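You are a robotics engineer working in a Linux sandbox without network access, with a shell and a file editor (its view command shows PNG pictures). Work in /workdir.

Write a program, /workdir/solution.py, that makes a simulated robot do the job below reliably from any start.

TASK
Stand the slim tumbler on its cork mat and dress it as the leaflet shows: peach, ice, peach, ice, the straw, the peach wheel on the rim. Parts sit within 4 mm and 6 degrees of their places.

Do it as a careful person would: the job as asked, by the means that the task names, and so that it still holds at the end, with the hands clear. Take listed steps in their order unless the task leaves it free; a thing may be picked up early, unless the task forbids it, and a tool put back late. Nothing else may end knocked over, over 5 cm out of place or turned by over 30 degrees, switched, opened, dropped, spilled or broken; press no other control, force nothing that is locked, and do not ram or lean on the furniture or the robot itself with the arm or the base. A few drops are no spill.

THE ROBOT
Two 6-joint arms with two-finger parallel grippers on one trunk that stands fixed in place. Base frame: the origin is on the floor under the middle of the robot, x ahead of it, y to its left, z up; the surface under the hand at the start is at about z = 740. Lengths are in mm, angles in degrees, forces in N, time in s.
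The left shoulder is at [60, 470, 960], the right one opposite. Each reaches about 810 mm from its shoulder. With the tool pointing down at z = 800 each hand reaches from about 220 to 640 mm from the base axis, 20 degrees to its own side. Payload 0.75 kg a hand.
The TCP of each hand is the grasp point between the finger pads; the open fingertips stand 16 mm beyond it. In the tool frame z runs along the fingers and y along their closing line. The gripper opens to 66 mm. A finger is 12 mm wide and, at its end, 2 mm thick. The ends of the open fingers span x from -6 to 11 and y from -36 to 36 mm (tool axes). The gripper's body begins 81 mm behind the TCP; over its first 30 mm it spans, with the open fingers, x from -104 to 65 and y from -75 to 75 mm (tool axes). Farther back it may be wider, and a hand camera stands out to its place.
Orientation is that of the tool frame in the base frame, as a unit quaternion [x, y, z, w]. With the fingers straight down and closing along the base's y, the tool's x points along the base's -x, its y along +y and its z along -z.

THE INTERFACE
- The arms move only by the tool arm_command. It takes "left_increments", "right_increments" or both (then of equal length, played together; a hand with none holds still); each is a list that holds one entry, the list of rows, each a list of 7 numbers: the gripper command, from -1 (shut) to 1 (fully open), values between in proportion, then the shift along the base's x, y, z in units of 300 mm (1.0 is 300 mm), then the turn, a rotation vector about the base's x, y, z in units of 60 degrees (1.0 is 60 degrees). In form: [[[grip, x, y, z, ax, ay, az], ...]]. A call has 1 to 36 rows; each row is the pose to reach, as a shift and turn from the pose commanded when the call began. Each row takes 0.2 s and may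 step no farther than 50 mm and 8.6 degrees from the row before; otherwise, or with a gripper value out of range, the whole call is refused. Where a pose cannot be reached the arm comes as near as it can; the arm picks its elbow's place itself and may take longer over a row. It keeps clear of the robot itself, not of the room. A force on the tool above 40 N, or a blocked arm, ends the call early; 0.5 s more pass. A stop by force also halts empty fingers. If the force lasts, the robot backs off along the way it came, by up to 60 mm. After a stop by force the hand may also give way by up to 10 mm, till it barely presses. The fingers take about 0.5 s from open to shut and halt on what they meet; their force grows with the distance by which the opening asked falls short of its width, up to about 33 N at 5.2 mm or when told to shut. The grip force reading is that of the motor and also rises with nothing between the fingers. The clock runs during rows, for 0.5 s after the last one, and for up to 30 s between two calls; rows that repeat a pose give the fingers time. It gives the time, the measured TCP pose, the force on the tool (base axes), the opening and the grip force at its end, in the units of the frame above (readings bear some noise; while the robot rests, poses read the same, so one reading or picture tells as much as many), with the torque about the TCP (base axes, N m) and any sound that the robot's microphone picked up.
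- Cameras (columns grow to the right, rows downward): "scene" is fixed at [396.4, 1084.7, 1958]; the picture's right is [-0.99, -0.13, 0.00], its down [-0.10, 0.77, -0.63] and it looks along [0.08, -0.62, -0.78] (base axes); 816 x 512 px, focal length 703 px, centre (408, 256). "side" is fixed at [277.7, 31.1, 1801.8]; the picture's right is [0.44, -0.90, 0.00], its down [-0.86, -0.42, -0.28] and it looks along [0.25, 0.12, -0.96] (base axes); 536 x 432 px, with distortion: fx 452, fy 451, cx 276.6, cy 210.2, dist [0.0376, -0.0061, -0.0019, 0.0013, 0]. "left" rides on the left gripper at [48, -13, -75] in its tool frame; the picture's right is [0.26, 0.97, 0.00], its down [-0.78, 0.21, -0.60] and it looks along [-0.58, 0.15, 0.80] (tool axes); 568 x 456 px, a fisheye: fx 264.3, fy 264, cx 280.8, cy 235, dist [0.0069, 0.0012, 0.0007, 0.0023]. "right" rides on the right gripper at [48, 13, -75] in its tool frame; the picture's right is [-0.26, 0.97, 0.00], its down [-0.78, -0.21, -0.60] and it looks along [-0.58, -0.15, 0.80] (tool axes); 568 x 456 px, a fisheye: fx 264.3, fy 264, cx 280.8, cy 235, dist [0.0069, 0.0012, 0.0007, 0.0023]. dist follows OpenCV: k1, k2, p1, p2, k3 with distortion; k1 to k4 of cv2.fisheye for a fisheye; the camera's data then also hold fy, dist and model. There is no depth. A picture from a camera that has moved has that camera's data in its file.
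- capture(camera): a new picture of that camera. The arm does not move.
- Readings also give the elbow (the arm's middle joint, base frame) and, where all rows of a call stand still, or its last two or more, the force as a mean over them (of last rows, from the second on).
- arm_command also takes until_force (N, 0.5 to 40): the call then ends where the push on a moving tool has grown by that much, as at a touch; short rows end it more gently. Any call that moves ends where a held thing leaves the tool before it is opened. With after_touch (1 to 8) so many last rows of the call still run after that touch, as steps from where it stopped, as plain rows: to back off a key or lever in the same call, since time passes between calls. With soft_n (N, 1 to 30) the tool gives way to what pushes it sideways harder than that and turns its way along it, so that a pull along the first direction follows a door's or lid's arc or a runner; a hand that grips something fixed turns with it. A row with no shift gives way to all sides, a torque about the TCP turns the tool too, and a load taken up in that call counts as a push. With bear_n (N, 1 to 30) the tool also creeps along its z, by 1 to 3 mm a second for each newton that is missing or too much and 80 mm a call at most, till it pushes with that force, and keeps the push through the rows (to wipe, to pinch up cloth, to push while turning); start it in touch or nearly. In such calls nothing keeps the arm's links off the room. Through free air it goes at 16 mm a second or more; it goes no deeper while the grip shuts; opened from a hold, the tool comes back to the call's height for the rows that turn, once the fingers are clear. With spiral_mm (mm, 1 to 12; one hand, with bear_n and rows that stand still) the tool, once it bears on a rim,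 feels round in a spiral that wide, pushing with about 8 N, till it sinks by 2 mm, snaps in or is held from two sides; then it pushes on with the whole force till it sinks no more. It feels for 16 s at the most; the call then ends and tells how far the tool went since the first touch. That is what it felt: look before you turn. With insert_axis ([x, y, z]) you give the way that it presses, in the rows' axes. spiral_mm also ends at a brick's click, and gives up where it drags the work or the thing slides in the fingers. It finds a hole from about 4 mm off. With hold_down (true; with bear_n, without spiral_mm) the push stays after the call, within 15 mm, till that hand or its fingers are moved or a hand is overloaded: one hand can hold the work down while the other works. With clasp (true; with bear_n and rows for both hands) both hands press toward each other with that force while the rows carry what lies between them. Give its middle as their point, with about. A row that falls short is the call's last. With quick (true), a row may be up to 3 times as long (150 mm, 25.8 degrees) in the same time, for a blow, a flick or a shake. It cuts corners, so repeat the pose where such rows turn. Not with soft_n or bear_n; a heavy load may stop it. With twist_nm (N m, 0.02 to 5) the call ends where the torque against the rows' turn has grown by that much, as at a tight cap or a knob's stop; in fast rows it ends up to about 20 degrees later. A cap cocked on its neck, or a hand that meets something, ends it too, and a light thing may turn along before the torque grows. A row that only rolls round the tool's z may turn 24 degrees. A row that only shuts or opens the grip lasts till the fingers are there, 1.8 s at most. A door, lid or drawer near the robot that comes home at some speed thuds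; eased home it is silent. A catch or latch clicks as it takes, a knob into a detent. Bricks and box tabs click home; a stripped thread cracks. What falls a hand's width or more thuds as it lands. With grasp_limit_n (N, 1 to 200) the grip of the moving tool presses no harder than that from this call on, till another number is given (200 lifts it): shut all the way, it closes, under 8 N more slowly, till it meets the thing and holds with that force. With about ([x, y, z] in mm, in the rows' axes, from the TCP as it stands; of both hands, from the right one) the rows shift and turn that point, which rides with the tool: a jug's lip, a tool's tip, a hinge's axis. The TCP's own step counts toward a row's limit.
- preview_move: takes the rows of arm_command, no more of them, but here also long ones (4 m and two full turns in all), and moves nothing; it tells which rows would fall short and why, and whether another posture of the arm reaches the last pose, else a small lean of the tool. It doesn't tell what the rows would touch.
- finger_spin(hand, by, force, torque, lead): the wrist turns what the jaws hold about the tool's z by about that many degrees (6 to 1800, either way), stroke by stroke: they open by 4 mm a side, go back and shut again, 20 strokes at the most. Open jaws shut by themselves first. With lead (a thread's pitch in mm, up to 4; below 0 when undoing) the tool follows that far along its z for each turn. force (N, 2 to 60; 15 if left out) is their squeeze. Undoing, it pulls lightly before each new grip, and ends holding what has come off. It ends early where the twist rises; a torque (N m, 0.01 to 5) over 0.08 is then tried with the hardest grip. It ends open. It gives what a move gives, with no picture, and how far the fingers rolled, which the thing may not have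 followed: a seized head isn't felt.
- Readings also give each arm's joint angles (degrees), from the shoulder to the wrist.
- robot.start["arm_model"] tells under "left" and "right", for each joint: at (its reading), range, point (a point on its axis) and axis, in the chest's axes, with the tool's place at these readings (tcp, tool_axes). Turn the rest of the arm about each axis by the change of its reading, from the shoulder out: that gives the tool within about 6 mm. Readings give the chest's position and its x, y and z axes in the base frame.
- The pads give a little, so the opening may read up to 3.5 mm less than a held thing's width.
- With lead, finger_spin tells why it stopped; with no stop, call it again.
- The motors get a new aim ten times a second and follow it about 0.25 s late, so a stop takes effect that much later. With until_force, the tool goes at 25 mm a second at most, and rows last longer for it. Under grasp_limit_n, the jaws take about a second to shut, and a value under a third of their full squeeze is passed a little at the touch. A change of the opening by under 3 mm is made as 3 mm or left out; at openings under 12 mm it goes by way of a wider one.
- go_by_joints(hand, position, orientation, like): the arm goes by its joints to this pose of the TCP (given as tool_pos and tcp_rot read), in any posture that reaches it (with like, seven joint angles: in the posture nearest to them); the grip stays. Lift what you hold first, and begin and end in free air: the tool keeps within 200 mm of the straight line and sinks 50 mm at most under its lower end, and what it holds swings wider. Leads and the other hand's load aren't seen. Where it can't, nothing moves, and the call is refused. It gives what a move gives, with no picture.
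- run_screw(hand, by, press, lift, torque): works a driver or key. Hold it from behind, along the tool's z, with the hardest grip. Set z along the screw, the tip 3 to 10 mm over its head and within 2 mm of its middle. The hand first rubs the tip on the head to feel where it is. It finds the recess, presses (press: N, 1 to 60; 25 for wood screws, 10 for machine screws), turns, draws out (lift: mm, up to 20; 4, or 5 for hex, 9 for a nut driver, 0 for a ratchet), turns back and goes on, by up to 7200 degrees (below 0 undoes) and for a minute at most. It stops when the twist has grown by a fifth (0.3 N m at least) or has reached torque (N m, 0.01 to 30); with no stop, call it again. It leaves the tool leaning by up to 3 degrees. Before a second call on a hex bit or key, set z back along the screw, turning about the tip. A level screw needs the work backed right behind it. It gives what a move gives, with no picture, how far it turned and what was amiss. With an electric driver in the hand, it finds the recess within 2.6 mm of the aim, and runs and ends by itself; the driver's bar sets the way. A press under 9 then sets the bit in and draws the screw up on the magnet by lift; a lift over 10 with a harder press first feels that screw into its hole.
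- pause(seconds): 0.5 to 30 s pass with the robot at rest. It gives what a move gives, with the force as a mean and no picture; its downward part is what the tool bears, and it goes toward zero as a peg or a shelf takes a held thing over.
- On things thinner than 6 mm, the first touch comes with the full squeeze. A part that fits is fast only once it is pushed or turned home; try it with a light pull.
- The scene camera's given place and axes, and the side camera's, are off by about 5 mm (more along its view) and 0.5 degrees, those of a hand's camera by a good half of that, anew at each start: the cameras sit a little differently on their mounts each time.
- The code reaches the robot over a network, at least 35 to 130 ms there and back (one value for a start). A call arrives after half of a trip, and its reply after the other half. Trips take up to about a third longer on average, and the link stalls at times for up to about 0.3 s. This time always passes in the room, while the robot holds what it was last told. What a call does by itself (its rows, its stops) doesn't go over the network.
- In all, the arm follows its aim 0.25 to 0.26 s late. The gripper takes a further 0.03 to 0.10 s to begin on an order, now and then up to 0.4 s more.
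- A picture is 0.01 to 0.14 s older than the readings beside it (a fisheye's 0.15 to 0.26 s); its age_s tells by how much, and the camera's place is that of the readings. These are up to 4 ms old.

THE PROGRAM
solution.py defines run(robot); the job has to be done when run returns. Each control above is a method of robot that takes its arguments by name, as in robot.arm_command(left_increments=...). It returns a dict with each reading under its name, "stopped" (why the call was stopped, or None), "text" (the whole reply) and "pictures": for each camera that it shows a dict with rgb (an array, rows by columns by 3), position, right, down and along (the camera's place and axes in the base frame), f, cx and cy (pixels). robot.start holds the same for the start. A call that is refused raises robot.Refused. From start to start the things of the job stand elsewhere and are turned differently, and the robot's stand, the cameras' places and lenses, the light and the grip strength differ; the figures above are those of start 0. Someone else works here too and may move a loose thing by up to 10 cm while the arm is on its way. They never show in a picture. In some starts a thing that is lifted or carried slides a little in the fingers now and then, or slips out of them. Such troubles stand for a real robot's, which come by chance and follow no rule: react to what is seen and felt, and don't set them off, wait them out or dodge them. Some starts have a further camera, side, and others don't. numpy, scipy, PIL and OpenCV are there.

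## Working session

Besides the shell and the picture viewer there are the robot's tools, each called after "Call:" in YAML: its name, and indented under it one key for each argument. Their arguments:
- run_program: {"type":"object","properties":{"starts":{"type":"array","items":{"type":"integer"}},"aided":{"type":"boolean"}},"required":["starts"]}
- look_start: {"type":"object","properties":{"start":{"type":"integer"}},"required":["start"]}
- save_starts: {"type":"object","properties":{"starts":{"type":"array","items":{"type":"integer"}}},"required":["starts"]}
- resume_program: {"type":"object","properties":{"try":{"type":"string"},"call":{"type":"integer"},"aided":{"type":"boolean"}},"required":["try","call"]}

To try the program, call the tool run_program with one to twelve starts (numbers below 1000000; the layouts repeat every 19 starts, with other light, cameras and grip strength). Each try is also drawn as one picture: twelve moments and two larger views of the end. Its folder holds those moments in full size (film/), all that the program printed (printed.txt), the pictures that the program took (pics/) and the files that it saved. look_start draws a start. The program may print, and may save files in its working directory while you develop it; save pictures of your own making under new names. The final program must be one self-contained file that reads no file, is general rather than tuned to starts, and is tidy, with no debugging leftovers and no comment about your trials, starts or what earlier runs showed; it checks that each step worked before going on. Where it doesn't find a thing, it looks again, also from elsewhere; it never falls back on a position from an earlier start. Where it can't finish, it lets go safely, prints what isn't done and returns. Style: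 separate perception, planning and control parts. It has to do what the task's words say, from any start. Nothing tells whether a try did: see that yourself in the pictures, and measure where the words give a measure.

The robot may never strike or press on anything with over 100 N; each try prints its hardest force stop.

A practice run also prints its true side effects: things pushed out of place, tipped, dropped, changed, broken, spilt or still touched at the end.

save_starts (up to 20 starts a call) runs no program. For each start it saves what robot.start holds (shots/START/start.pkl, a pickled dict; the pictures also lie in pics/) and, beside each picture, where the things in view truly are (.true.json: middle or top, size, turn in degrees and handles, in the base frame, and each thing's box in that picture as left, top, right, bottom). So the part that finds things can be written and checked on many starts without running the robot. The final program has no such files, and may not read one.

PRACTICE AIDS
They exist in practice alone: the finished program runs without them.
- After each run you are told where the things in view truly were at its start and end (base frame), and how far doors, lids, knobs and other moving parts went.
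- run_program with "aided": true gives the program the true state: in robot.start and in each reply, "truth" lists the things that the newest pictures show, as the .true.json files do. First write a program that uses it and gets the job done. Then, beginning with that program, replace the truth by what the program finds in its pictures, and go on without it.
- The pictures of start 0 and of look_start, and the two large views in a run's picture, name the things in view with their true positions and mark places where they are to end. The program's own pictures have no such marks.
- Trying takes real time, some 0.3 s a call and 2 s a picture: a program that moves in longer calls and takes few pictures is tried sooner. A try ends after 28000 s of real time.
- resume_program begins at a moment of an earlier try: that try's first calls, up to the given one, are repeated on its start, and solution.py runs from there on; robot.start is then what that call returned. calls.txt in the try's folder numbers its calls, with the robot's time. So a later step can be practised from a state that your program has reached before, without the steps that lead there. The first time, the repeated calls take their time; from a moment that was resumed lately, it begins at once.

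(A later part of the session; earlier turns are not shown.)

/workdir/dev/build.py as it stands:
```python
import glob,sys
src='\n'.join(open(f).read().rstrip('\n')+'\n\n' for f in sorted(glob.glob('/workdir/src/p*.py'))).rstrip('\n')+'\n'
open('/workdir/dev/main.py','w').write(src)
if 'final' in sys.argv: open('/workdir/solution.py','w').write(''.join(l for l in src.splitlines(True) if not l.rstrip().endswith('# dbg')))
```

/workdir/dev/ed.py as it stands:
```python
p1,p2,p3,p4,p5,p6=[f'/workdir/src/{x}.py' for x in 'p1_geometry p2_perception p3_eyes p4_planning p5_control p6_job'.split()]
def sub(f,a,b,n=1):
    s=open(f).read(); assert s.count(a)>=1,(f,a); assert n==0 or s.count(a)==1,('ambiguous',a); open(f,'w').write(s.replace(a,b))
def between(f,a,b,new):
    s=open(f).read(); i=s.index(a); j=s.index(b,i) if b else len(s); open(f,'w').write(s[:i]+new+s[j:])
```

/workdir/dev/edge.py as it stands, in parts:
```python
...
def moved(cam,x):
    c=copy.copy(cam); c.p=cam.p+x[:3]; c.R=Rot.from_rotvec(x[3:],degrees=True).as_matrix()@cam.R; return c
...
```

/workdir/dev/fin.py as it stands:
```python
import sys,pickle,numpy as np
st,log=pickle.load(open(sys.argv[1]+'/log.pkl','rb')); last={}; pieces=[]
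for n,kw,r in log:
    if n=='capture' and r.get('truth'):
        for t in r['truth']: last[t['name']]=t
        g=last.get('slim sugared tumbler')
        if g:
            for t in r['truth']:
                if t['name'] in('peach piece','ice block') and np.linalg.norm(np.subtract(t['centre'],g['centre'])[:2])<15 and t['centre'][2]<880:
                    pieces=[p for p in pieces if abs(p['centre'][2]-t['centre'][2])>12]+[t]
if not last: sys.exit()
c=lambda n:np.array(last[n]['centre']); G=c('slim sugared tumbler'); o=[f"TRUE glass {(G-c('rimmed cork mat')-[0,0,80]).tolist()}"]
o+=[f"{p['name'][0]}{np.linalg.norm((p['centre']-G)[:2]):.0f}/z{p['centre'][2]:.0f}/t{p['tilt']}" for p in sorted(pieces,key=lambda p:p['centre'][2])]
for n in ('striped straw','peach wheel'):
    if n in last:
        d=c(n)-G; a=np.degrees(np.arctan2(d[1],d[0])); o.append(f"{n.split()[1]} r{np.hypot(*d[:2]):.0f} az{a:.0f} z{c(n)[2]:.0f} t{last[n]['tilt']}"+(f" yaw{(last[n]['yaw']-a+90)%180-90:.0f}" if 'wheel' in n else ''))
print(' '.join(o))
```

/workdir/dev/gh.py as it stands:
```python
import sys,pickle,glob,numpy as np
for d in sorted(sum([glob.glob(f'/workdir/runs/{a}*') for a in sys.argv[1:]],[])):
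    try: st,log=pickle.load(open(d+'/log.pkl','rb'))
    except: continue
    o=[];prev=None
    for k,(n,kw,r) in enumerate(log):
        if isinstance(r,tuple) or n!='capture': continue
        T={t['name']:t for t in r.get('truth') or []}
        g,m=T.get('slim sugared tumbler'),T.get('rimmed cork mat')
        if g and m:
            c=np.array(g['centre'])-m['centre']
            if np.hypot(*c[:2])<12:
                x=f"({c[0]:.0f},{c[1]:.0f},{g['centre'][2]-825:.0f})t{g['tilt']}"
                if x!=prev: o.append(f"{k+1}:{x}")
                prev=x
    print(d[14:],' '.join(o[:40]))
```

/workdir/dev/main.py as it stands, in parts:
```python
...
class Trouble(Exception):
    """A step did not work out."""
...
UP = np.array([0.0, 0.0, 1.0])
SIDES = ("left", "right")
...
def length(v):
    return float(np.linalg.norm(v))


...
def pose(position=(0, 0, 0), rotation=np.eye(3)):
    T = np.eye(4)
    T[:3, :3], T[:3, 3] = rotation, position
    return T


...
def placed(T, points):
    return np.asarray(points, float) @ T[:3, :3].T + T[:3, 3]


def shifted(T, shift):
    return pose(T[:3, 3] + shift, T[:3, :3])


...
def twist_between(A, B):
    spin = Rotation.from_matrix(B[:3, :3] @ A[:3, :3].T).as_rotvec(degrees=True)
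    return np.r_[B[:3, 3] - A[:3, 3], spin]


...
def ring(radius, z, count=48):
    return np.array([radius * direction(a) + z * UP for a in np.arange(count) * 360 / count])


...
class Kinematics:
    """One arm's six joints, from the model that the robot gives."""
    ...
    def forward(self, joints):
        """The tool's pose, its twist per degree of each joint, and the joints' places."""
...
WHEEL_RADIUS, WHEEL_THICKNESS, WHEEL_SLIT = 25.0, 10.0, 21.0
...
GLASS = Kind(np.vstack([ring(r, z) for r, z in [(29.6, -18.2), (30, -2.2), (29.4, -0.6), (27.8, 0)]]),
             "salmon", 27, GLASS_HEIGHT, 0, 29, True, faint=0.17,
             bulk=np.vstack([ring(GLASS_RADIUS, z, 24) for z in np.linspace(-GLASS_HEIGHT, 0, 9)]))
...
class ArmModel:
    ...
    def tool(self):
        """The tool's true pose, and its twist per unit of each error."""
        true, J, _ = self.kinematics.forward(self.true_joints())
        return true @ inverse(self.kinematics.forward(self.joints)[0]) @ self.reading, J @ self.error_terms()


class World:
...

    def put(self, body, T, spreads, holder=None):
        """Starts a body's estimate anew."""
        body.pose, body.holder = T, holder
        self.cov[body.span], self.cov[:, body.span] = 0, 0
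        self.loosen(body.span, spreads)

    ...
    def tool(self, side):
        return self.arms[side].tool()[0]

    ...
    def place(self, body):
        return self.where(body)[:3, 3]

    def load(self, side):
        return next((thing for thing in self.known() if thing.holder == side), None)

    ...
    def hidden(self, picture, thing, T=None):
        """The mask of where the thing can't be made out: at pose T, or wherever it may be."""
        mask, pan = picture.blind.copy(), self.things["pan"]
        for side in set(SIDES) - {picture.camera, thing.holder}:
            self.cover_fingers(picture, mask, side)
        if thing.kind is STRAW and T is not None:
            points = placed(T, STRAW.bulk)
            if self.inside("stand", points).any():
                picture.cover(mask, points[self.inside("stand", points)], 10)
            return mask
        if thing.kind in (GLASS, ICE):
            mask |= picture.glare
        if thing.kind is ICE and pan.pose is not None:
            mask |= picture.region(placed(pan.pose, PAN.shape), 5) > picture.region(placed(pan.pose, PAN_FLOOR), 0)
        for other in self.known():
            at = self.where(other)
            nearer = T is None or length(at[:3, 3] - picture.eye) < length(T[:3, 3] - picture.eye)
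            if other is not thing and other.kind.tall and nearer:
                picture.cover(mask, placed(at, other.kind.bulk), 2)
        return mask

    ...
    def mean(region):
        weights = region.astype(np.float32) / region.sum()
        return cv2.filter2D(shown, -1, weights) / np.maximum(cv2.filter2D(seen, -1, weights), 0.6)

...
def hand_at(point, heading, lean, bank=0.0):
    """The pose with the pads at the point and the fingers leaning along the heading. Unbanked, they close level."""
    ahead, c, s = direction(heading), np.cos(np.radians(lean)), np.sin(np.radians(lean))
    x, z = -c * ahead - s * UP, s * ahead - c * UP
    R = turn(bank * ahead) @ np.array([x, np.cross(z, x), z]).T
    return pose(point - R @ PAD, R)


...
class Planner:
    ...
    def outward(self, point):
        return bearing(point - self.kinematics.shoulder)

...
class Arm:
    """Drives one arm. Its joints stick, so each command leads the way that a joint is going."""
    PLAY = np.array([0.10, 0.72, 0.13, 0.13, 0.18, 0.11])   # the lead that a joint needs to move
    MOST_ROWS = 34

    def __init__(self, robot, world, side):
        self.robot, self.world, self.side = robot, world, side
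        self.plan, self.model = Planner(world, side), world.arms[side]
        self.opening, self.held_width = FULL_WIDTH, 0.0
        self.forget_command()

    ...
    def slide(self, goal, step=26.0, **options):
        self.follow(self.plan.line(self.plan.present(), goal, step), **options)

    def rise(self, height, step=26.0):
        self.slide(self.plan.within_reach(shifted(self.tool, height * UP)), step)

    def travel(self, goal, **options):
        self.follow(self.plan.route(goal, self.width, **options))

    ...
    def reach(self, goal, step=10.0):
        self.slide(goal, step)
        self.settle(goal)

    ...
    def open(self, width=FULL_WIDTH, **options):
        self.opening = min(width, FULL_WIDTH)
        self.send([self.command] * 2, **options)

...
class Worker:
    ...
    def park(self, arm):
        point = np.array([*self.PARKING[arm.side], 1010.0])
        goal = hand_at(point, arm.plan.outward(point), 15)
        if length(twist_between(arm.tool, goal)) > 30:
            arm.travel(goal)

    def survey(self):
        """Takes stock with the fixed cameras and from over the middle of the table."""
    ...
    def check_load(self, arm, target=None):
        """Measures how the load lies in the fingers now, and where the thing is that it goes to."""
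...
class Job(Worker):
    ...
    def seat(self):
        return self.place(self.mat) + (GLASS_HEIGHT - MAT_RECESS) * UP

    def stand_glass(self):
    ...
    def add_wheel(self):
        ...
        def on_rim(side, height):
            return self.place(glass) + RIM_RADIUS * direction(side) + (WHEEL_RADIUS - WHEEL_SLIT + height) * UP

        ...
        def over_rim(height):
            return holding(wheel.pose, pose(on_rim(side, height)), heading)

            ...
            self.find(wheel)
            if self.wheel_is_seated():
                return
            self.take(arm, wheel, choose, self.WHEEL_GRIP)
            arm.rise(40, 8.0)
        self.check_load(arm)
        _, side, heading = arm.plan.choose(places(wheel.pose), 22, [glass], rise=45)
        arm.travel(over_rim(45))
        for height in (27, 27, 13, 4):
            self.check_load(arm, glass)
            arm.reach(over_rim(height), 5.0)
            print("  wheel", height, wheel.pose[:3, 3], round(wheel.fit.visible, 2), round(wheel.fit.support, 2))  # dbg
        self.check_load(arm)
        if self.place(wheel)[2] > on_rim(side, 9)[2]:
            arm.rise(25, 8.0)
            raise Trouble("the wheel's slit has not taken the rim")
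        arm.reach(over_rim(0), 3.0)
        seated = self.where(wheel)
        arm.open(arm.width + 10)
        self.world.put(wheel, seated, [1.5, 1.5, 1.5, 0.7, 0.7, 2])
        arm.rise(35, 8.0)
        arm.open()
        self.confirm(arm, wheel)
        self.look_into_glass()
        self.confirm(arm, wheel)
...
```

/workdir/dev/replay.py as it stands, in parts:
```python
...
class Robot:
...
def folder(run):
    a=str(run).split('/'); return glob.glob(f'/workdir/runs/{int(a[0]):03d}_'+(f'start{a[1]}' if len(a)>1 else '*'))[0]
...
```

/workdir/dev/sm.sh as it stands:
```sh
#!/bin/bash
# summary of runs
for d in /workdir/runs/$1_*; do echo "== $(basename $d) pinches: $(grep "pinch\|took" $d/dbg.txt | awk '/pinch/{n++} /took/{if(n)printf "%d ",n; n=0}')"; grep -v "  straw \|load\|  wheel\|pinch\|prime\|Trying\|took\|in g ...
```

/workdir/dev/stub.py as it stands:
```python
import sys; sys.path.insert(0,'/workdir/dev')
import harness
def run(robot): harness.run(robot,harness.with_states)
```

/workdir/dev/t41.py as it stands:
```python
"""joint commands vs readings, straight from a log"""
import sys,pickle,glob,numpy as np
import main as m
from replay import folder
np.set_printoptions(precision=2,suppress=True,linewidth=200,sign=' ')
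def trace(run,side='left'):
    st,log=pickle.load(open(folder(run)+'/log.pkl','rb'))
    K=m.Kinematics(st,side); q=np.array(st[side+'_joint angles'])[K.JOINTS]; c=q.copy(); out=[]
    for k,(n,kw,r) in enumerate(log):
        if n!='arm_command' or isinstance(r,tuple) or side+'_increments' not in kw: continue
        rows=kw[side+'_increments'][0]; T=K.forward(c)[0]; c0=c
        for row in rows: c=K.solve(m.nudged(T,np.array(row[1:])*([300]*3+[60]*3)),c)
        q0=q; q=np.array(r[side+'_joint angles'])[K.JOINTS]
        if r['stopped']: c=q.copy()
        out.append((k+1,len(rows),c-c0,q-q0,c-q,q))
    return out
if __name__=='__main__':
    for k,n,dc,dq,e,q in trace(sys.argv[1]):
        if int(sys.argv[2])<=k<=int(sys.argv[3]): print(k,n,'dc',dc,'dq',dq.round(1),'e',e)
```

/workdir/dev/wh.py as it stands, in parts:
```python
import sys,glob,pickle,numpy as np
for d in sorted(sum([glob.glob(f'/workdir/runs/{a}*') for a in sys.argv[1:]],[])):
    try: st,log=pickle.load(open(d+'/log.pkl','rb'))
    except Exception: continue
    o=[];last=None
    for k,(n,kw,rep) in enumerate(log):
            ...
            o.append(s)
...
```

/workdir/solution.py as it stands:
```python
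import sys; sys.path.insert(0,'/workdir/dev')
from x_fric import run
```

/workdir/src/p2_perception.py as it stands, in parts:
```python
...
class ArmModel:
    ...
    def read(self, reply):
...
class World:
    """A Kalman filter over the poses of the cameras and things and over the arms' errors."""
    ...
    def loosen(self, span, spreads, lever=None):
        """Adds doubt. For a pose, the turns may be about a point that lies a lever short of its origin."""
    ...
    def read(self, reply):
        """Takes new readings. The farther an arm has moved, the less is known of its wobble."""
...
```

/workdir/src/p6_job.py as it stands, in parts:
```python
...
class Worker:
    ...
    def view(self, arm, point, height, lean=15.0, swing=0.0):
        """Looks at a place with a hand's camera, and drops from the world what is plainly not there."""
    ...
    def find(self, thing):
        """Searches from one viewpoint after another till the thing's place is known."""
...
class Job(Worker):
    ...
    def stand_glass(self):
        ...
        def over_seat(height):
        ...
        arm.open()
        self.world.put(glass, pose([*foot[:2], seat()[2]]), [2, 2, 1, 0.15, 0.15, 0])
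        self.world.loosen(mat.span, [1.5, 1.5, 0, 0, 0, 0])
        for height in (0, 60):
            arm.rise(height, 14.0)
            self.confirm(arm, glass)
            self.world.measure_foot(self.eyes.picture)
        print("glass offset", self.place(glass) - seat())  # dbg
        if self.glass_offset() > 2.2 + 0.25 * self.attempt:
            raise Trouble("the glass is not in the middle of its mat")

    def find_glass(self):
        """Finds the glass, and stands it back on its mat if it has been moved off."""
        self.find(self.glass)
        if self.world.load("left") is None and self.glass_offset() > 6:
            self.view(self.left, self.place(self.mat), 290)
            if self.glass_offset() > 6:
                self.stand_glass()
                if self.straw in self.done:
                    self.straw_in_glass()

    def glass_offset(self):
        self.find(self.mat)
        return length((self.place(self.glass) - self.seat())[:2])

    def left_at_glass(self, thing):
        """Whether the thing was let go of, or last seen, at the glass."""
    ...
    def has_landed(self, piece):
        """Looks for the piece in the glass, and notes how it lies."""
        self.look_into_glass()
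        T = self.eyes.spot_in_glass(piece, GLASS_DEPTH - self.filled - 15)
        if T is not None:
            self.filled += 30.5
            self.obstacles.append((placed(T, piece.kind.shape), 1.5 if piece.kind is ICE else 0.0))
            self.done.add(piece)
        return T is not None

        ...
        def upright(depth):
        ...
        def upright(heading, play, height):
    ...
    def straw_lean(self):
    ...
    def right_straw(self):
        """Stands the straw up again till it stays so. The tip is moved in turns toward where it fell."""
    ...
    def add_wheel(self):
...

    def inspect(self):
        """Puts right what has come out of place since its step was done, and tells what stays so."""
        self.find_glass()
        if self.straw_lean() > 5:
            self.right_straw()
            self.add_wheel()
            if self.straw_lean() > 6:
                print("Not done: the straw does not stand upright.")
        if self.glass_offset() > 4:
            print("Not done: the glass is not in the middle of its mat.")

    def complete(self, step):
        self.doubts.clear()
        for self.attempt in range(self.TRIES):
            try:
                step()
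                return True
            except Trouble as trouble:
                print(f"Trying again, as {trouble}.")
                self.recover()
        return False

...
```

```bash
cd /workdir/dev && cat > t47.py <<'E'
import pickle,numpy as np,glob
import main as m
from t41 import trace
from replay import folder
np.set_printoptions(precision=2,suppress=True,linewidth=200,sign=' ')
rows=[]
runs=['62/20','62/33','62/34','62/35','61/24','61/27','61/28','61/32','60/25','60/26','60/29','60/30','60/31','59/21','59/22','59/23']
for ri,run in enumerate(runs):
    st,_=pickle.load(open(folder(run)+'/log.pkl','rb'))
    for side in ('left','right'):
        K=m.Kinematics(st,side); tr=trace(run,side)
        for j in range(6):
            mv=[(i,np.sign(x[3][j]),x[4][j],x[5]) for i,x in enumerate(tr) if abs(x[3][j])>0.25 and x[1]<8 and x[2][j]*x[3][j]>0]
            for a,b in zip(mv,mv[1:]):
                if a[1]!=b[1] and b[0]-a[0]<6 and abs(a[3]-b[3]).max()<5:
                    T,J,pts=K.forward(b[3]); lev=np.cross(m.placed(T,[0,0,-100])-pts[j],-m.UP)@J[3:,j]
                    rows.append((ri,side=='left',j,(a[2]-b[2])*a[1]/2,abs(lev)))
R=np.array(rows); pickle.dump(R,open('../tmp/band.pkl','wb'))
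for j in range(6):
    r=R[R[:,2]==j]; o=[]
    edges=np.quantile(r[:,4],np.linspace(0,1,7))
    for a,b in zip(edges,edges[1:]):
        s=r[(r[:,4]>=a)&(r[:,4]<=b)]; o.append(f'{s[:,4].mean():.0f}:{np.median(s[:,3]):.2f}±{s[:,3].std():.2f}')
    print(j,len(r),' '.join(o))
    print('    by run',np.array([np.median(r[r[:,0]==i][:,3]) for i in range(len(runs))]))
E
python t47.py 2>&1 | grep -v Warn
```

```text
0 98 0:0.06±0.06 0:0.06±0.06 0:0.06±0.06 0:0.06±0.06 0:0.06±0.06 0:0.06±0.06
    by run [ 0.06  0.03  0.06  0.09  0.12  0.09  0.11  0.09  0.1   0.06  0.05  0.07  0.06  0.04  0.11  0.11]
1 288 468:0.70±0.10 499:0.78±0.11 513:0.80±0.12 527:0.83±0.11 541:0.79±0.09 578:0.90±0.15
    by run [ 0.85  0.79  0.76  0.8   0.77  0.81  0.89  0.75  0.8   0.81  0.8   0.77  0.89  0.76  0.79  0.83]
2 554 264:0.25±0.15 294:0.23±0.19 313:0.23±0.15 322:0.21±0.14 329:0.21±0.17 342:0.28±0.18
    by run [ 0.18  0.16  0.34  0.26  0.32  0.23  0.28  0.2   0.33  0.27  0.23  0.21  0.19  0.26  0.2   0.22]
3 1079 1:0.05±0.11 2:0.06±0.11 3:0.04±0.10 6:0.04±0.12 24:0.06±0.11 45:0.05±0.13
    by run [ 0.04  0.07  0.03  0.03  0.09  0.06  0.05  0.03  0.08  0.05  0.06  0.04  0.04  0.07  0.06  0.04]
4 1227 4:0.11±0.13 18:0.08±0.12 27:0.09±0.12 31:0.10±0.13 35:0.09±0.13 53:0.10±0.13
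    by run [ 0.06  0.07  0.07  0.09  0.07  0.1   0.1   0.08  0.11  0.09  0.11  0.11  0.11  0.09  0.12  0.12]
5 1091 0:0.04±0.11 0:0.04±0.14 0:0.01±0.13 0:0.02±0.12 0:0.05±0.11 0:0.06±0.16
    by run [ 0.05  0.03  0.03  0.03  0.06  0.06  0.04  0.03  0.07  0.02  0.    0.02  0.01  0.06  0.02  0.04]
```

```bash
cd /workdir/dev && cat > x_fric2.py <<'E'
import harness, pickle
from main import *
V={'old':[.10,.72,.13,.13,.18,.11],'A':[.10,.80,.28,.08,.11,.08],'B':[.10,.80,.36,.08,.11,.08],'C':[.07,.76,.22,.04,.06,.04],'D':[.10,.84,.30,.0,.0,.0]}
def entry(robot):
    job=Job(robot); job.park(job.right); arm=job.left; rng=np.random.default_rng(1); out=[]
    for p,lean in (([600,270,1000.],22),([430,130,900.],18)):
      p=np.array(p); G0=hand_at(p,arm.plan.outward(p),lean); arm.travel(G0)
      for t in range(9):
        for name,play in V.items():
            Arm.PLAY=np.array(play)
            G=shifted(G0,rng.normal(0,2,3)); arm.slide(shifted(G,18*UP),10)
            for dz in (0,14):
                goal=shifted(G,-dz*UP); arm.slide(goal,5.0); errs=[twist_between(goal,arm.tool)]
                for attempt in range(4):
                    e=twist_between(arm.tool,goal)/(1+0.15*attempt)
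                    if length(e[:2])<0.6 and abs(e[2])<1.2 and length(e[3:])<0.6: break
                    arm.slide(goal,10.0,rest=1); errs.append(twist_between(goal,arm.tool))
                out.append((name,lean,dz,np.array(errs)))
    pickle.dump(out,open('fric.pkl','wb'))
def run(robot): harness.QUIET=True; harness.run(robot,entry)
E
cat > t48.py <<'E'
import pickle,numpy as np,glob,sys
D=sum([pickle.load(open(f,'rb')) for f in glob.glob(f'../runs/{sys.argv[1]}_*/fric.pkl')],[])
for lean in sorted({d[1] for d in D}):
  for name in dict.fromkeys(d[0] for d in D):
    S=[d[3] for d in D if d[0]==name and d[1]==lean]; F=[d[3][0] for d in D if d[0]==name and d[1]==lean and d[2]]
    lat=lambda e:np.hypot(e[...,0],e[...,1]); rms=lambda x:np.sqrt((np.array(x)**2).mean())
    mid=np.vstack([s[1:] for s in S]); F=np.array(F)
    print(lean,f'{name:5s} descent lat {rms(lat(F)):.2f} max {lat(F).max():.1f} z {F[:,2].mean():+.1f}±{F[:,2].std():.1f} | calls {np.mean([len(s)-1 for s in S]):.1f} settle lat {rms(lat(mid)):.2f} z {rms(mid[:,2]):.2f} ang {rms(np.linalg.norm(mid[:,3:],axis=1)):.2f} | final lat {rms([lat(s[-1]) for s in S]):.2f} z {rms([s[-1,2] for s in S]):.2f}')
E
cd .. && printf "import sys; sys.path.insert(0,'/workdir/dev')\nfrom x_fric2 import run\n" > solution.py
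```

```text
(no output)
```

Call:
run_program:
  starts: [34,24]
  aided: true

```text
start 34: the program ran to its end; ended at 848 s after 637 calls; force stops 0; side effects: none; picture: runs/064_start34/film.png
truly, at the start (base frame, mm): rimmed cork mat middle [584.0, 268.0, 745.0], turned -120.0 degrees; slim sugared tumbler middle [531.0, 385.0, 820.0], turned -138.0 degrees; peach piece middle [423.0, 118.0, 764.0], turned -90.0 degrees; ice block middle [657.0, 535.0, 760.0], turned -133.0 degrees; peach piece middle [462.0, 64.0, 764.0], turned -110.0 degrees; ice block middle [610.0, 499.0, 760.0], turned -147.0 degrees; peach wheel middle [425.0, 10.0, 786.0], turned -102.0 degrees; striped straw middle [475.0, -150.0, 841.0], turned -138.0 degrees; wooden straw stand middle [474.0, -148.0, 765.0], turned -138.0 degrees; garnish board middle [435.0, 59.0, 761.0], turned -102.0 degrees; steel ice pan middle [636.0, 516.0, 746.0], turned -141.0 degrees
truly, at the end (base frame, mm): rimmed cork mat middle [584.0, 268.0, 745.0], turned -120.0 degrees; slim sugared tumbler middle [531.0, 385.0, 820.0], turned -138.0 degrees; peach piece middle [423.0, 118.0, 764.0], turned -90.0 degrees; ice block middle [657.0, 535.0, 760.0], turned -133.0 degrees; peach piece middle [462.0, 64.0, 764.0], turned -110.0 degrees; ice block middle [610.0, 499.0, 760.0], turned -147.0 degrees; peach wheel middle [425.0, 10.0, 786.0], turned -102.0 degrees; striped straw middle [475.0, -150.0, 841.0], turned -138.0 degrees; garnish board middle [435.0, 59.0, 761.0], turned -102.0 degrees; wooden straw stand middle [474.0, -148.0, 765.0], turned -138.0 degrees; peach cube middle [349.0, -548.0, 753.0], turned -105.0 degrees; cocktail cherry middle [396.0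, -561.0, 753.0], turned -78.0 degrees; square fruit dish middle [366.0, -579.0, 746.0], turned -105.0 degrees; peach cube middle [384.0, -609.0, 753.0], turned -87.0 degrees; leaflet middle [868.0, 163.0, 873.0], turned -107.0 degrees
calls 637 pics 0 cpu 7

start 24: the program ran to its end; ended at 788 s after 598 calls; force stops 0; side effects: none; picture: runs/064_start24/film.png
truly, at the start (base frame, mm): rimmed cork mat middle [565.0, 268.0, 745.0], turned -121.0 degrees; slim sugared tumbler middle [495.0, 384.0, 820.0], turned -97.0 degrees; peach piece middle [399.0, 113.0, 764.0], turned -114.0 degrees; ice block middle [565.0, 588.0, 760.0], turned -127.0 degrees; peach piece middle [413.0, 47.0, 764.0], turned -134.0 degrees; ice block middle [523.0, 546.0, 760.0], turned -141.0 degrees; peach wheel middle [357.0, 13.0, 786.0], turned -126.0 degrees; striped straw middle [569.0, -178.0, 841.0], turned -77.0 degrees; garnish board middle [387.0, 54.0, 761.0], turned -126.0 degrees; wooden straw stand middle [566.0, -177.0, 765.0], turned -77.0 degrees; steel ice pan middle [546.0, 566.0, 746.0], turned -135.0 degrees
truly, at the end (base frame, mm): rimmed cork mat middle [565.0, 268.0, 745.0], turned -121.0 degrees; slim sugared tumbler middle [495.0, 384.0, 820.0], turned -97.0 degrees; peach piece middle [399.0, 113.0, 764.0], turned -114.0 degrees; ice block middle [565.0, 588.0, 760.0], turned -127.0 degrees; peach piece middle [413.0, 47.0, 764.0], turned -134.0 degrees; ice block middle [523.0, 546.0, 760.0], turned -141.0 degrees; peach wheel middle [357.0, 13.0, 786.0], turned -126.0 degrees; striped straw middle [569.0, -178.0, 841.0], turned -77.0 degrees; garnish board middle [387.0, 54.0, 761.0], turned -126.0 degrees; peach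 cube middle [349.0, -549.0, 753.0], turned -105.0 degrees; cocktail cherry middle [396.0, -561.0, 753.0], turned -78.0 degrees; wooden straw stand middle [566.0, -177.0, 765.0], turned -77.0 degrees; square fruit dish middle [366.0, -579.0, 746.0], turned -105.0 degrees; peach cube middle [383.0, -609.0, 753.0], turned -87.0 degrees; leaflet middle [867.0, 157.0, 873.0], turned -105.0 degrees
calls 598 pics 0 cpu 7
```

```bash
cd /workdir/dev && python t48.py 064
```

```text
18 old   descent lat 2.21 max 3.9 z +2.8±1.5 | calls 2.8 settle lat 1.49 z 1.37 ang 0.45 | final lat 1.02 z 0.76
18 A     descent lat 1.11 max 2.7 z +0.3±0.8 | calls 1.6 settle lat 0.97 z 0.98 ang 0.34 | final lat 0.61 z 0.68
18 B     descent lat 1.05 max 2.2 z +0.4±0.8 | calls 1.6 settle lat 0.97 z 0.84 ang 0.34 | final lat 0.51 z 0.65
18 C     descent lat 1.05 max 1.9 z +1.3±1.0 | calls 2.1 settle lat 1.04 z 1.01 ang 0.31 | final lat 0.66 z 0.77
18 D     descent lat 0.82 max 1.5 z +0.5±0.9 | calls 1.2 settle lat 0.79 z 1.04 ang 0.28 | final lat 0.57 z 0.76
22 old   descent lat 1.66 max 2.8 z +2.1±1.5 | calls 2.7 settle lat 1.34 z 1.63 ang 0.41 | final lat 0.97 z 0.97
22 A     descent lat 0.91 max 1.7 z +0.2±1.1 | calls 1.9 settle lat 0.91 z 1.62 ang 0.32 | final lat 0.61 z 0.98
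22 B     descent lat 0.80 max 1.7 z +0.7±1.3 | calls 1.4 settle lat 0.75 z 1.44 ang 0.31 | final lat 0.47 z 0.74
22 C     descent lat 1.13 max 2.6 z +1.2±1.2 | calls 2.1 settle lat 0.91 z 1.36 ang 0.29 | final lat 0.63 z 0.92
22 D     descent lat 0.78 max 1.2 z +0.5±1.4 | calls 1.9 settle lat 0.71 z 1.38 ang 0.30 | final lat 0.56 z 1.08
```

```bash
cd /workdir && python dev/gh.py $(ls runs | grep "^06[0-2]") | cut -c1-200 | sed 's/[0-9]*:([-0-9]*,[-0-9]*,[1-9][0-9]*)t[0-9]* //g'; grep -h "glass offset" runs/06[0-2]*/dbg.txt | tr '\n' ' '
```

```text
060_start24 39:(0,0,0)t0 138:(1,1,0)t0 408:(0,1,0)t0
060_start25 40:(-1,0,0)t0
060_start26 40:(-1,3,0)t0 84:(-1,3,0)t0 114:(-1,2,
060_start27 43:(-1,0,0)t0 88:(0,-1,0)t0 341:(0,0,0)t0 345:(0,-1,0)t0 350:(0,0,0)t0 355:(0,-1,0)t0 378:(0,0,0)t0 380:(0,-1,0)t0 387:(0,0,0)t0
060_start28 35:(0,1,0)t0 351:(0,2,0)t1 357:(0,3,0)t1 362:(0,1,0)t0
060_start29 33:(-1,0,0)t0 82:(2,-1,0)t0 135:(2,-2,0)t0
060_start30 39:(-1,1,0)t0 82:(0,0,0)t0
060_start31 38:(-1,0,0)t0 82:(0,0,0)t0
061_start20 41:(-1,-1,0)t0 91:(1,-2,0)t0
061_start24 39:(-1,0,0)t0 89:(0,1,0)t0
061_start27 35:(-2,1,0)t0 75:(0,0,0)t0
061_start28 38:(-1,1,0)t0 80:(-1,2,0)t0 196:(0,0,0)t0 287:(1,0,0)t0
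061_start32 41:(-2,-1,0)t0 83:(-3,-1,0)t0 358:(-3,0,0)t0
061_start33 39:(1,-1,0)t0 573:(1,0,0)t0
062_start20 46:(-3,0,0)t0 100:(-3,-1,0)t0 476:(-4,-1,0)t0
062_start33 36:(0,2,0)t0 88:(0,1,0)t0
062_start34 45:(-1,-1,0)t0 142:(-1,0,0)t0 381:(-3,0,0)t1 386:(-1,0,0)t0
062_start35 48:(-2,1,0)t0
[41] glass offset [ 1.4 -0.8 -0.2] [42] glass offset [-0.  -0.4 -0.1] [42] glass offset [-0.9  2.2 -0.3] [86] glass offset [ 0.1  2.6 -0.1] [128] glass offset [ 1.  -1.  -0.5] [45] glass offset [-0.4 -0.2 -0.7] [37] glass offset [ 1.1  0.8 -0.6] [35] glass offset [ 1.   0.3 -0.9] [41] glass offset [-0.7  0.4  0.2] [40] glass offset [ 1.   0.4 -0.7] [43] glass offset [-0.3 -0.8 -0.8] [41] glass offset [-0.4 -0.1 -0.1] [37] glass offset [-1.   0.3 -0.9] [40] glass offset [ 0.   1.4 -0.9] [198] glass offset [ 0.5  0.6 -0.6] [43] glass offset [-1.6 -0.4 -0.8] [41] glass offset [ 1.4 -1.1  0.1] [48] glass offset [-1.5  0.2 -0.4] [38] glass offset [ 0.5  1.1 -0.1] [47] glass offset [-0.1  0.3 -0.7] [50] glass offset [-1.2  0.5 -0.3] 
```

```bash
cd /workdir/dev && cat > e71.py <<'E'
from ed import *
sub(p5,"PLAY = np.array([0.10, 0.72, 0.13, 0.13, 0.18, 0.11])   # the lead","PLAY = np.array([0.10, 0.84, 0.33, 0.0, 0.0, 0.0])      # the lead")
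sub(p2,'''            if other is not thing and other.kind.tall and nearer:
''','''            over_rim = T is not None and other.kind is GLASS and T[2, 3] > at[2, 3]
            if other is not thing and other.kind.tall and nearer and not over_rim:
''')
sub(p2,'''    def put(self, body, T, spreads, holder=None):
''','''    def loosen_along(self, load, shift):
        """Adds doubt that a held thing may have slid by a shift, which is given in the base frame."""
        twist = np.r_[shift @ self.tool(load.holder)[:3, :3], 0, 0, 0]
        self.cov[load.span, load.span] += np.outer(twist, twist)

    def put(self, body, T, spreads, holder=None):
''')
between(p6,"        for height in (27, 27, 13, 4):","        arm.reach(over_rim(0), 3.0)",'''        for height in (28, 25, 24):
            self.check_load(arm, glass)
            arm.reach(over_rim(height), 5.0)
        for height in (15, 8, 3):
            arm.reach(over_rim(height), 3.0)
            self.world.loosen_along(wheel, 3 * UP)
            self.check_load(arm)
            print("  wheel", height, round(self.place(wheel)[2] - on_rim(side, 0)[2], 1), wheel.pose[:3, 3], round(wheel.fit.visible, 2), round(wheel.fit.support, 2))  # dbg
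            if self.place(wheel)[2] > on_rim(side, min(height + 6, WHEEL_SLIT - 2))[2]:
                arm.rise(25, 8.0)
                raise Trouble("the wheel's slit has not taken the rim")
''')
E
python e71.py && python build.py && cat > t49.py <<'E'
"""bias of the glass-on-mat estimate, by replay"""
from replay import *
import main as m, builtins
from dataclasses import replace
np.set_printoptions(precision=2,suppress=True,linewidth=200)
runs=['60/24','60/25','60/27','60/28','60/29','60/30','60/31','61/20','61/27','61/32','61/33','62/20','62/34','62/35']
def one(run):
    _,(st,log)=load(run,True); r=Robot(st,log); m.print=lambda *a,**k:None
    job=m.Job(r); r.world=job.world; job.survey()
    try: job.stand_glass()
    except m.Trouble: pass
    T={t['name']:np.array(t['centre'],float) for t in r.truth}
    g=next(v for n,v in T.items() if 'tumbler' in n); mat=next(v for n,v in T.items() if 'cork' in n)
    est=job.place(job.glass)-job.seat(); return np.r_[(g-mat-est)[:2],est[2]]
for name,foot in eval(sys.argv[1]).items():
    m.FOOT=replace(m.FOOT,shape=np.vstack([m.ring(r,z-160) for r,z in foot]))
    E=np.array([one(run) for run in runs]); print(name,'true-est',E.mean(0),E.std(0),flush=True)
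E
timeout 550 python t49.py "{'now':[(29,0),(29,35)],'chamfer2':[(27,0),(29,2),(29,35)],'r28':[(28,0),(28,35)]}"
```

```text
now true-est [-1.01  0.03 -0.49] [0.53 0.55 0.36]
chamfer2 true-est [-0.86 -0.   -0.44] [0.53 0.56 0.36]
r28 true-est [-0.79 -0.04 -0.36] [0.53 0.56 0.35]
```

```bash
cd /workdir/dev && cat > t50.py <<'E'
import sys
src=open('t49.py').read().split("for name,foot")[0]; exec(src)
runs=runs[:10]
mat0=m.MAT.shape.copy(); gl0=m.GLASS.shape.copy(); foot0=m.World.measure_foot
def grow(s,d): s=s.copy(); s[:,:2]*=1+d/np.hypot(s[:,0],s[:,1])[:,None]; return s
V={'nofoot':lambda:setattr(m.World,'measure_foot',lambda *a:None),
   'mat+1':lambda:setattr(m.MAT,'shape',grow(mat0,1)),'mat-1':lambda:setattr(m.MAT,'shape',grow(mat0,-1)),
   'rim-.5':lambda:setattr(m.GLASS,'shape',grow(gl0,-.5))}
for name,f in V.items():
    m.MAT.shape,m.GLASS.shape,m.World.measure_foot=mat0,gl0,foot0; f()
    E=np.array([one(run) for run in runs]); print(name,'true-est',E.mean(0),E.std(0),flush=True)
E
timeout 570 python t50.py
```

```text
nofoot true-est [-1.    0.11 -0.58] [0.54 0.45 0.41]
mat+1 true-est [-0.55 -0.07  0.77] [0.56 0.5  0.36]
mat-1 true-est [-1.51  0.31 -1.77] [0.59 0.49 0.52]
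rim-.5 true-est [-0.53  0.01 -0.26] [0.55 0.49 0.37]
```

```bash
cd /workdir/dev && cat > e72.py <<'E'
from ed import *
sub(p6,"""        self.check_load(arm)
        arm.travel(over_seat(22), level=True, step=14.0, gap=10.0)
""","""        self.check_load(arm)
        riders = [thing for thing in (self.straw, self.wheel) if self.left_at_glass(thing)]
        for thing in riders:
            self.world.loosen(thing.span, [4, 4, 1, 1, 1, 3])
        arm.travel(over_seat(22), level=True, step=14.0, gap=10.0, ignore=riders)
""")
sub(p6,"if self.glass_offset() > 2.2 + 0.25 * self.attempt:","if self.glass_offset() > 1.6 + 0.3 * self.attempt:")
between(p6,"    def find_glass(self):","    def glass_offset",'''    def find_glass(self):
        """Finds the glass, and stands it back in the middle of its mat if it has moved."""
        self.find(self.glass)
        allowed = 4.5 if self.left_at_glass(self.straw) else 3.2 + 0.15 * self.attempt
        if not any(map(self.world.load, SIDES)) and self.glass_offset() > allowed:
            self.view(self.left, self.place(self.mat), 290)
            if self.glass_offset() > allowed:
                self.stand_glass()
        elif self.glass.holder is not None:
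            self.stand_glass()

''')
sub(p6,'''        """Looks for the piece in the glass, and notes how it lies."""
''','''        """Looks for the piece in the glass, and notes how it lies. Its fall may have shifted the glass."""
        self.world.loosen(self.glass.span, [1, 1, 0, 0, 0, 0])
''')
between(p6,"    def inspect(self):","    def complete",'''    def inspect(self):
        """Puts right what has come out of place since its step was done, and tells what stays so."""
        self.find_glass()
        if self.straw_lean() > 5:
            self.right_straw()
            if self.straw_lean() > 6:
                print("Not done: the straw does not stand upright.")
        self.add_wheel()
        print("glass offset", self.place(self.glass) - self.seat())  # dbg
        if self.glass_offset() > 4:
            print("Not done: the glass is not in the middle of its mat.")

''')
E
python e72.py && python build.py && cd .. && cp dev/stub.py solution.py
```

```text
(no output)
```

Call:
run_program:
  starts: [34,20,36,37]
  aided: true

```text
start 34: the program ran to its end; ended at 545 s after 428 calls; force stops 0; side effects: none; picture: runs/065_start34/film.png
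truly, at the start (base frame, mm): rimmed cork mat middle [584.0, 268.0, 745.0], turned -120.0 degrees; slim sugared tumbler middle [531.0, 385.0, 820.0], turned -138.0 degrees; peach piece middle [423.0, 118.0, 764.0], turned -90.0 degrees; ice block middle [657.0, 535.0, 760.0], turned -133.0 degrees; peach piece middle [462.0, 64.0, 764.0], turned -110.0 degrees; ice block middle [610.0, 499.0, 760.0], turned -147.0 degrees; peach wheel middle [425.0, 10.0, 786.0], turned -102.0 degrees; striped straw middle [475.0, -150.0, 841.0], turned -138.0 degrees; wooden straw stand middle [474.0, -148.0, 765.0], turned -138.0 degrees; garnish board middle [435.0, 59.0, 761.0], turned -102.0 degrees; steel ice pan middle [636.0, 516.0, 746.0], turned -141.0 degrees
truly, at the end (base frame, mm): rimmed cork mat middle [584.0, 268.0, 745.0], turned -120.0 degrees; slim sugared tumbler middle [582.0, 268.0, 825.0], turned -149.0 degrees; peach piece middle [587.0, 262.0, 833.0], turned -112.0 degrees; ice block middle [575.0, 269.0, 864.0], turned 152.0 degrees; peach piece middle [580.0, 261.0, 773.0], turned -72.0 degrees; ice block middle [577.0, 265.0, 803.0], turned 140.0 degrees; peach wheel middle [560.0, 251.0, 909.0], turned 41.0 degrees; striped straw middle [594.0, 286.0, 854.0], turned 31.0 degrees; wooden straw stand middle [476.0, -148.0, 765.0], turned -138.0 degrees; peach cube middle [349.0, -548.0, 753.0], turned -105.0 degrees; cocktail cherry middle [396.0, -561.0, 753.0], turned -78.0 degrees; steel ice pan middle [636.0, 516.0, 746.0], turned -141.0 degrees; square fruit dish middle [366.0, -579.0, 746.0], turned -105.0 degrees; peach cube middle [384.0, -609.0, 753.0], turned -87.0 degrees
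calls 428 pics 118 cpu 32

start 20: the program ran to its end; ended at 538 s after 419 calls; force stops 0; side effects: none; picture: runs/065_start20/film.png
truly, at the start (base frame, mm): rimmed cork mat middle [581.0, 267.0, 745.0], turned -120.0 degrees; slim sugared tumbler middle [449.0, 379.0, 820.0], turned -112.0 degrees; peach piece middle [429.0, 144.0, 764.0], turned -115.0 degrees; ice block middle [605.0, 595.0, 760.0], turned -78.0 degrees; peach piece middle [442.0, 78.0, 764.0], turned -135.0 degrees; ice block middle [609.0, 535.0, 760.0], turned -92.0 degrees; peach wheel middle [387.0, 45.0, 786.0], turned -127.0 degrees; striped straw middle [571.0, -100.0, 841.0], turned -68.0 degrees; garnish board middle [416.0, 85.0, 761.0], turned -127.0 degrees; wooden straw stand middle [568.0, -100.0, 765.0], turned -68.0 degrees
truly, at the end (base frame, mm): rimmed cork mat middle [580.0, 267.0, 745.0], turned -120.0 degrees; slim sugared tumbler middle [578.0, 267.0, 825.0], turned -119.0 degrees; peach piece middle [585.0, 268.0, 834.0], turned -118.0 degrees; ice block middle [585.0, 265.0, 864.0], turned -104.0 degrees; peach piece middle [576.0, 261.0, 773.0], turned -161.0 degrees; ice block middle [576.0, 267.0, 804.0], turned -174.0 degrees; peach wheel middle [604.0, 276.0, 909.0], turned 18.0 degrees; striped straw middle [558.0, 261.0, 854.0], turned 35.0 degrees; peach cube middle [349.0, -549.0, 753.0], turned -105.0 degrees; cocktail cherry middle [396.0, -561.0, 753.0], turned -78.0 degrees; steel ice pan middle [610.0, 567.0, 746.0], turned -86.0 degrees; square fruit dish middle [366.0, -579.0, 746.0], turned -105.0 degrees; peach cube middle [383.0, -609.0, 753.0], turned -87.0 degrees; wooden straw stand middle [568.0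, -100.0, 765.0], turned -68.0 degrees
[36] Trying again, as the glass is not in the middle of its mat.
calls 419 pics 122 cpu 31

start 36: the program ran to its end; ended at 1089 s after 863 calls; force stops 0; side effects: none; picture: runs/065_start36/film.png
truly, at the start (base frame, mm): rimmed cork mat middle [592.0, 258.0, 745.0], turned -116.0 degrees; slim sugared tumbler middle [490.0, 399.0, 820.0], turned -140.0 degrees; peach piece middle [500.0, 116.0, 764.0], turned -129.0 degrees; ice block middle [514.0, 605.0, 760.0], turned -83.0 degrees; peach piece middle [496.0, 49.0, 764.0], turned -149.0 degrees; ice block middle [512.0, 545.0, 760.0], turned -97.0 degrees; peach wheel middle [434.0, 31.0, 786.0], turned -141.0 degrees; striped straw middle [562.0, -190.0, 841.0], turned -134.0 degrees; garnish board middle [473.0, 62.0, 761.0], turned -141.0 degrees; steel ice pan middle [515.0, 576.0, 746.0], turned -91.0 degrees; wooden straw stand middle [561.0, -188.0, 765.0], turned -134.0 degrees
truly, at the end (base frame, mm): rimmed cork mat middle [591.0, 259.0, 745.0], turned -116.0 degrees; slim sugared tumbler middle [592.0, 260.0, 825.0], turned -153.0 degrees; peach piece middle [599.0, 257.0, 833.0], turned -111.0 degrees; ice block middle [586.0, 264.0, 864.0], turned 147.0 degrees; peach piece middle [588.0, 260.0, 773.0], turned -170.0 degrees; ice block middle [585.0, 261.0, 804.0], turned 177.0 degrees; peach wheel middle [587.0, 287.0, 909.0], turned 101.0 degrees; striped straw middle [582.0, 240.0, 854.0], turned -81.0 degrees; steel ice pan middle [515.0, 576.0, 746.0], turned -91.0 degrees; wooden straw stand middle [562.0, -188.0, 765.0], turned -134.0 degrees; peach cube middle [349.0, -549.0, 753.0], turned -105.0 degrees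; cocktail cherry middle [396.0, -561.0, 753.0], turned -78.0 degrees; square fruit dish middle [366.0, -579.0, 746.0], turned -105.0 degrees; peach cube middle [383.0, -609.0, 753.0], turned -87.0 degrees
[37] Trying again, as the glass is not in the middle of its mat.
[80] Trying again, as the glass is not in the middle of its mat.
[440] Trying again, as the straw has slipped out of the fingers.
calls 863 pics 207 cpu 69

start 37: the program ran to its end; ended at 507 s after 381 calls; force stops 0; side effects: none; picture: runs/065_start37/film.png
truly, at the start (base frame, mm): rimmed cork mat middle [580.0, 237.0, 745.0], turned -85.0 degrees; slim sugared tumbler middle [715.0, 357.0, 820.0], turned -101.0 degrees; peach piece middle [406.0, 132.0, 764.0], turned -76.0 degrees; ice block middle [571.0, 638.0, 760.0], turned -93.0 degrees; peach piece middle [458.0, 89.0, 764.0], turned -96.0 degrees; ice block middle [560.0, 580.0, 760.0], turned -107.0 degrees; peach wheel middle [435.0, 28.0, 786.0], turned -88.0 degrees; striped straw middle [494.0, -111.0, 841.0], turned -79.0 degrees; garnish board middle [434.0, 78.0, 761.0], turned -88.0 degrees; wooden straw stand middle [491.0, -110.0, 765.0], turned -79.0 degrees; steel ice pan middle [568.0, 610.0, 746.0], turned -101.0 degrees
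truly, at the end (base frame, mm): rimmed cork mat middle [581.0, 237.0, 745.0], turned -85.0 degrees; slim sugared tumbler middle [579.0, 236.0, 825.0], turned -116.0 degrees; peach piece middle [582.0, 240.0, 832.0], turned -23.0 degrees; ice block middle [579.0, 243.0, 863.0], turned -101.0 degrees; peach piece middle [577.0, 239.0, 773.0], turned 176.0 degrees; ice block middle [586.0, 234.0, 802.0], turned 154.0 degrees; peach wheel middle [597.0, 257.0, 909.0], turned 47.0 degrees; striped straw middle [563.0, 220.0, 854.0], turned -6.0 degrees; peach cube middle [349.0, -549.0, 753.0], turned -105.0 degrees; cocktail cherry middle [396.0, -561.0, 753.0], turned -78.0 degrees; steel ice pan middle [568.0, 610.0, 746.0], turned -101.0 degrees; wooden straw stand middle [491.0, -110.0, 765.0], turned -79.0 degrees; square fruit dish middle [366.0, -579.0, 746.0], turned -105.0 degrees; peach cube middle [383.0, -609.0, 753.0], turned -87.0 degrees
calls 381 pics 118 cpu 31
```

```bash
cd /workdir && ./dev/sm.sh 065 | sed 's/\[[0-9]*\] end [^;]*;//g; s/\[[0-9]*\] straw in glass [^;]*;//g' | cut -c1-900; python dev/wh.py 065; grep -h "  wheel" runs/065*/dbg.txt; python dev/gh.py $(ls runs | grep "^065") | cut -c1-200
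```

```text
== 065_start20 pinches: 1 1 1 
[3] gone board 0.41;[36] glass offset [-2.3 -0. -0.9];[69] glass offset [-1.3 0.1 -0.8];[283] gap 196.0 [2.3 4.5 8.3 7.3];[325] stand 196 -18 20;[339] lean 0.5 0.45;[344] lean 0.6 0.4;[411] wheel seat 28.0 5.0 -1.7 1.7;[415] lean 1.0 0.5;[415] wheel seat 27.8 5.6 -1.7 1.7;[415] glass offset [-0.3 -0.1 -1.7];
TRUE glass [-2.0, 0.0, 0.0] p6/z773/t0 i2/z804/t169 p7/z834/t5 i7/z864/t2 straw r21 az-163 z854 t0 wheel r28 az19 z909 t0 yaw-1
== 065_start34 pinches: 2 1 2 1 
[37] glass offset [-1.3 0.7 -0.8];[254] gap 48.0 [8.4 9.4 9.2 6. ];[297] stand 48 -27 40;[313] lean 3.2 0.53;[343] stand 52 -22 50;[359] lean 1.1 0.71;[364] lean 1.1 0.58;[420] wheel seat 27.2 3.3 2.3 2.4;[424] lean 0.9 0.7;[424] wheel seat 27.2 3.1 2.2 2.3;[424] glass offset [-2.4 0.7 -0.3];
TRUE glass [-2.0, 0.0, 0.0] p7/z773/t91 i6/z803/t7 p8/z833/t4 i7/z864/t10 straw r22 az56 z854 t0 wheel r28 az-142 z909 t0 yaw3
== 065_start36 pinches: 1 2 1 3 1 1 1 4 1 1 1 
[37] glass offset [-2.1 2.1 -0.4];[80] glass offset [-2. 0.6 -0.5];[114] glass offset [ 0.5 1.1 -0.5];[347] gap 280.0 [1.4 3.2 3.7 4.8];[431] stand 280 17 -40;[445] lean 2.9 0.69;[449] lean 2.6 0.62;[474] stand -91 28 -40;[491] lean 10.2 0.46;[530] stand -122 -32 50;[544] lean 2.0 0.67;[549] lean 2.2 0.47;[573] stand -110 37 -50;[586] lean 1.1 0.44;[591] lean 0.5 0.41;[667] wheel seat 27.1 3.2 -0.3 0.4;[671] lean 5.3 0.39;[675] lean 5.3 0.58;[693] stand -117 -37 30;[708] lean 3.4 0.55;[746] lean 7.8 0.37;[772] stand -100 37 -60;[785] lean 9.0 0.41;[808] stand -136 -18 30;[819] lean 3.9 0.74;[838] stand -120 -34 30;[850] lean 0.7 0.57;[855] lean 0.9 0.43;[859] lean 0.9 0.47;[859] wheel seat 27.5 3.4 -0.3 0.6;[859] glass offset [ 1.5 0.8 -0.3];
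TRUE glass [1.0, 1.0, 0.0] p4/z773/t0 i7/z804/t7 p8/z833/t96 i7/z864/t16 straw r22 az-117 z854 t1 wheel r27 az100 z909 t0 yaw1
== 065_start37 pinches: 2 1 1 1 
[33] glass offset [-1.4 -0.6 -0.3];[234] gap 248.0 [9.6 5.4 4.4 7.3];[271] stand 248 26 -60;[284] lean 8.7 0.39;[300] stand -128 -28 50;[313] lean 0.5 0.45;[318] lean 0.6 0.39;[373] wheel seat 26.7 3.5 -2.4 2.4;[377] lean 0.5 0.62;[377] wheel seat 26.8 3.3 -2.5 2.5;[377] glass offset [-2.4 -0.5 0.1];
TRUE glass [-2.0, -1.0, 0.0] p4/z773/t92 i7/z802/t7 p5/z832/t9 i7/z863/t10 straw r23 az-135 z854 t0 wheel r28 az49 z909 t0 yaw-2
065_start20 +1@28/24 -0@25/25 +3@23/25 +1@23/25 -0@21/25 -0@22/24 +2@22/25 -0@22/24 -0@21/25 -0@22/24 +1@13/25 +1@12/24 +1@13/24 -0@5/25 +1@6/25 +1@3/25 +1@0/25 +2@0/25 +1@0/23 -0@0/22
065_start34 +0@30/22 +1@28/22 +1@25/22 +1@25/22 +0@27/22 -1@27/22 +1@27/21 +0@26/22 +1@24/22 +1@17/22 +1@16/22 +1@9/23 +0@1/22 +1@6/22 +1@5/23 +0@5/22 +0@5/23 +0@0/22 +1@0/22 +0@4/22 +0@1/22
065_start36 +1@30/25 +1@29/25 +2@29/24 +2@29/25 +2@29/25 +2@26/25 +3@26/25 +2@29/24 +1@28/24 +1@27/25 +3@26/24 +1@28/24 +1@28/24 +1@28/24 +2@25/24 +4@25/24 +2@26/25 +2@21/22 +2@21/21 +1@12/17 +2@12/17 +3@19/17 +2@14/17 +1@8/17 +1@7/17 +2@5/16 +1@2/17 -0@0/35 -0@0/35 -0@0/43 -0@0/37 -0@0/37 -0@0/37 -0@0/37 -0@0/37 -0@0/114 -0@0/39 -0@0/39 -0@0/40 -0@0/40 -0@0/40 -0@0/40 -0@0/40 -0@0/40 -0@0/40 -0@0/38 -0@0/38 -0@0/38 -0@0/38 -0@0/38 -0@0/38 -0@0/38 -0@0/38 -0@0/40 -0@0/38 -0@0/38 -0@0/36 -0@0/103 -0@0/103 -0@0/103 -0@0/37 -0@0/37 -0@0/38 -0@0/38 -0@0/42 -0@0/38 -0@0/109 -0@0/38 -0@0/41 -0@0/36 -0@0/37
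065_start37 -0@31/24 +0@27/24 -0@31/24 -1@28/24 +0@26/24 +1@24/24 +1@26/24 +1@26/23 +0@15/24 -0@16/24 -1@16/24 +1@17/23 +1@11/23 +0@9/24 -0@4/24 +0@3/24 -0@0/24 +0@2/23
[395]   wheel 15 15.0 [ 9.7 -0.3 24. ] 0.6 0.92
[398]   wheel 8 8.4 [ 9.8 -0.3 23.9] 0.58 0.93
[401]   wheel 3 2.8 [10.  -0.3 23.7] 0.59 0.87
[401]   wheel 15 14.9 [ 7.3 -0.4 22.8] 0.56 0.92
[403]   wheel 8 8.1 [ 7.  -0.5 22.9] 0.55 0.82
[409]   wheel 3 3.7 [ 6.7 -0.5 23.2] 0.55 0.82
[650]   wheel 15 18.0 [ 7.9  0.5 21.1] 0.56 0.76
[655]   wheel 8 11.3 [ 6.4  0.5 16.7] 0.5 0.67
[659]   wheel 3 3.2 [ 5.7  0.6 15.5] 0.48 0.58
[358]   wheel 15 15.6 [ 8.7 -0.3 22.5] 0.6 0.98
[361]   wheel 8 7.8 [ 8.8 -0.3 22.5] 0.6 0.97
[364]   wheel 3 2.0 [ 8.9 -0.3 22.2] 0.62 0.84
065_start20 21:(-3,-1,17)t2 23:(-2,-1,14)t1 26:(-2,0,9)t1 34:(-3,-1,0)t0 50:(-3,0,20)t1 52:(-1,0,25)t1 55:(-1,0,15)t1 60:(-1,-1,10)t1 67:(-3,0,0)t0 111:(-2,0,0)t0 332:(-1,0,0)t0 395:(-2,0,0)t0
065_start34 19:(-1,1,20)t2 23:(-2,-1,14)t1 29:(-1,0,10)t1 35:(-2,0,0)t0
065_start36 18:(-4,-1,19)t1 21:(-1,1,14)t1 26:(-2,0,9)t1 35:(-3,2,0)t0 59:(-3,4,20)t1 61:(-1,1,23)t0 65:(-3,0,15)t1 71:(-2,1,10)t1 78:(-3,1,0)t0 98:(-4,3,20)t0 100:(-2,-2,24)t1 102:(-2,1,14)t1 106:(-2
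065_start37 17:(2,-2,27)t0 21:(1,-1,14)t0 23:(1,-1,10)t0 31:(-2,-1,0)t0
```

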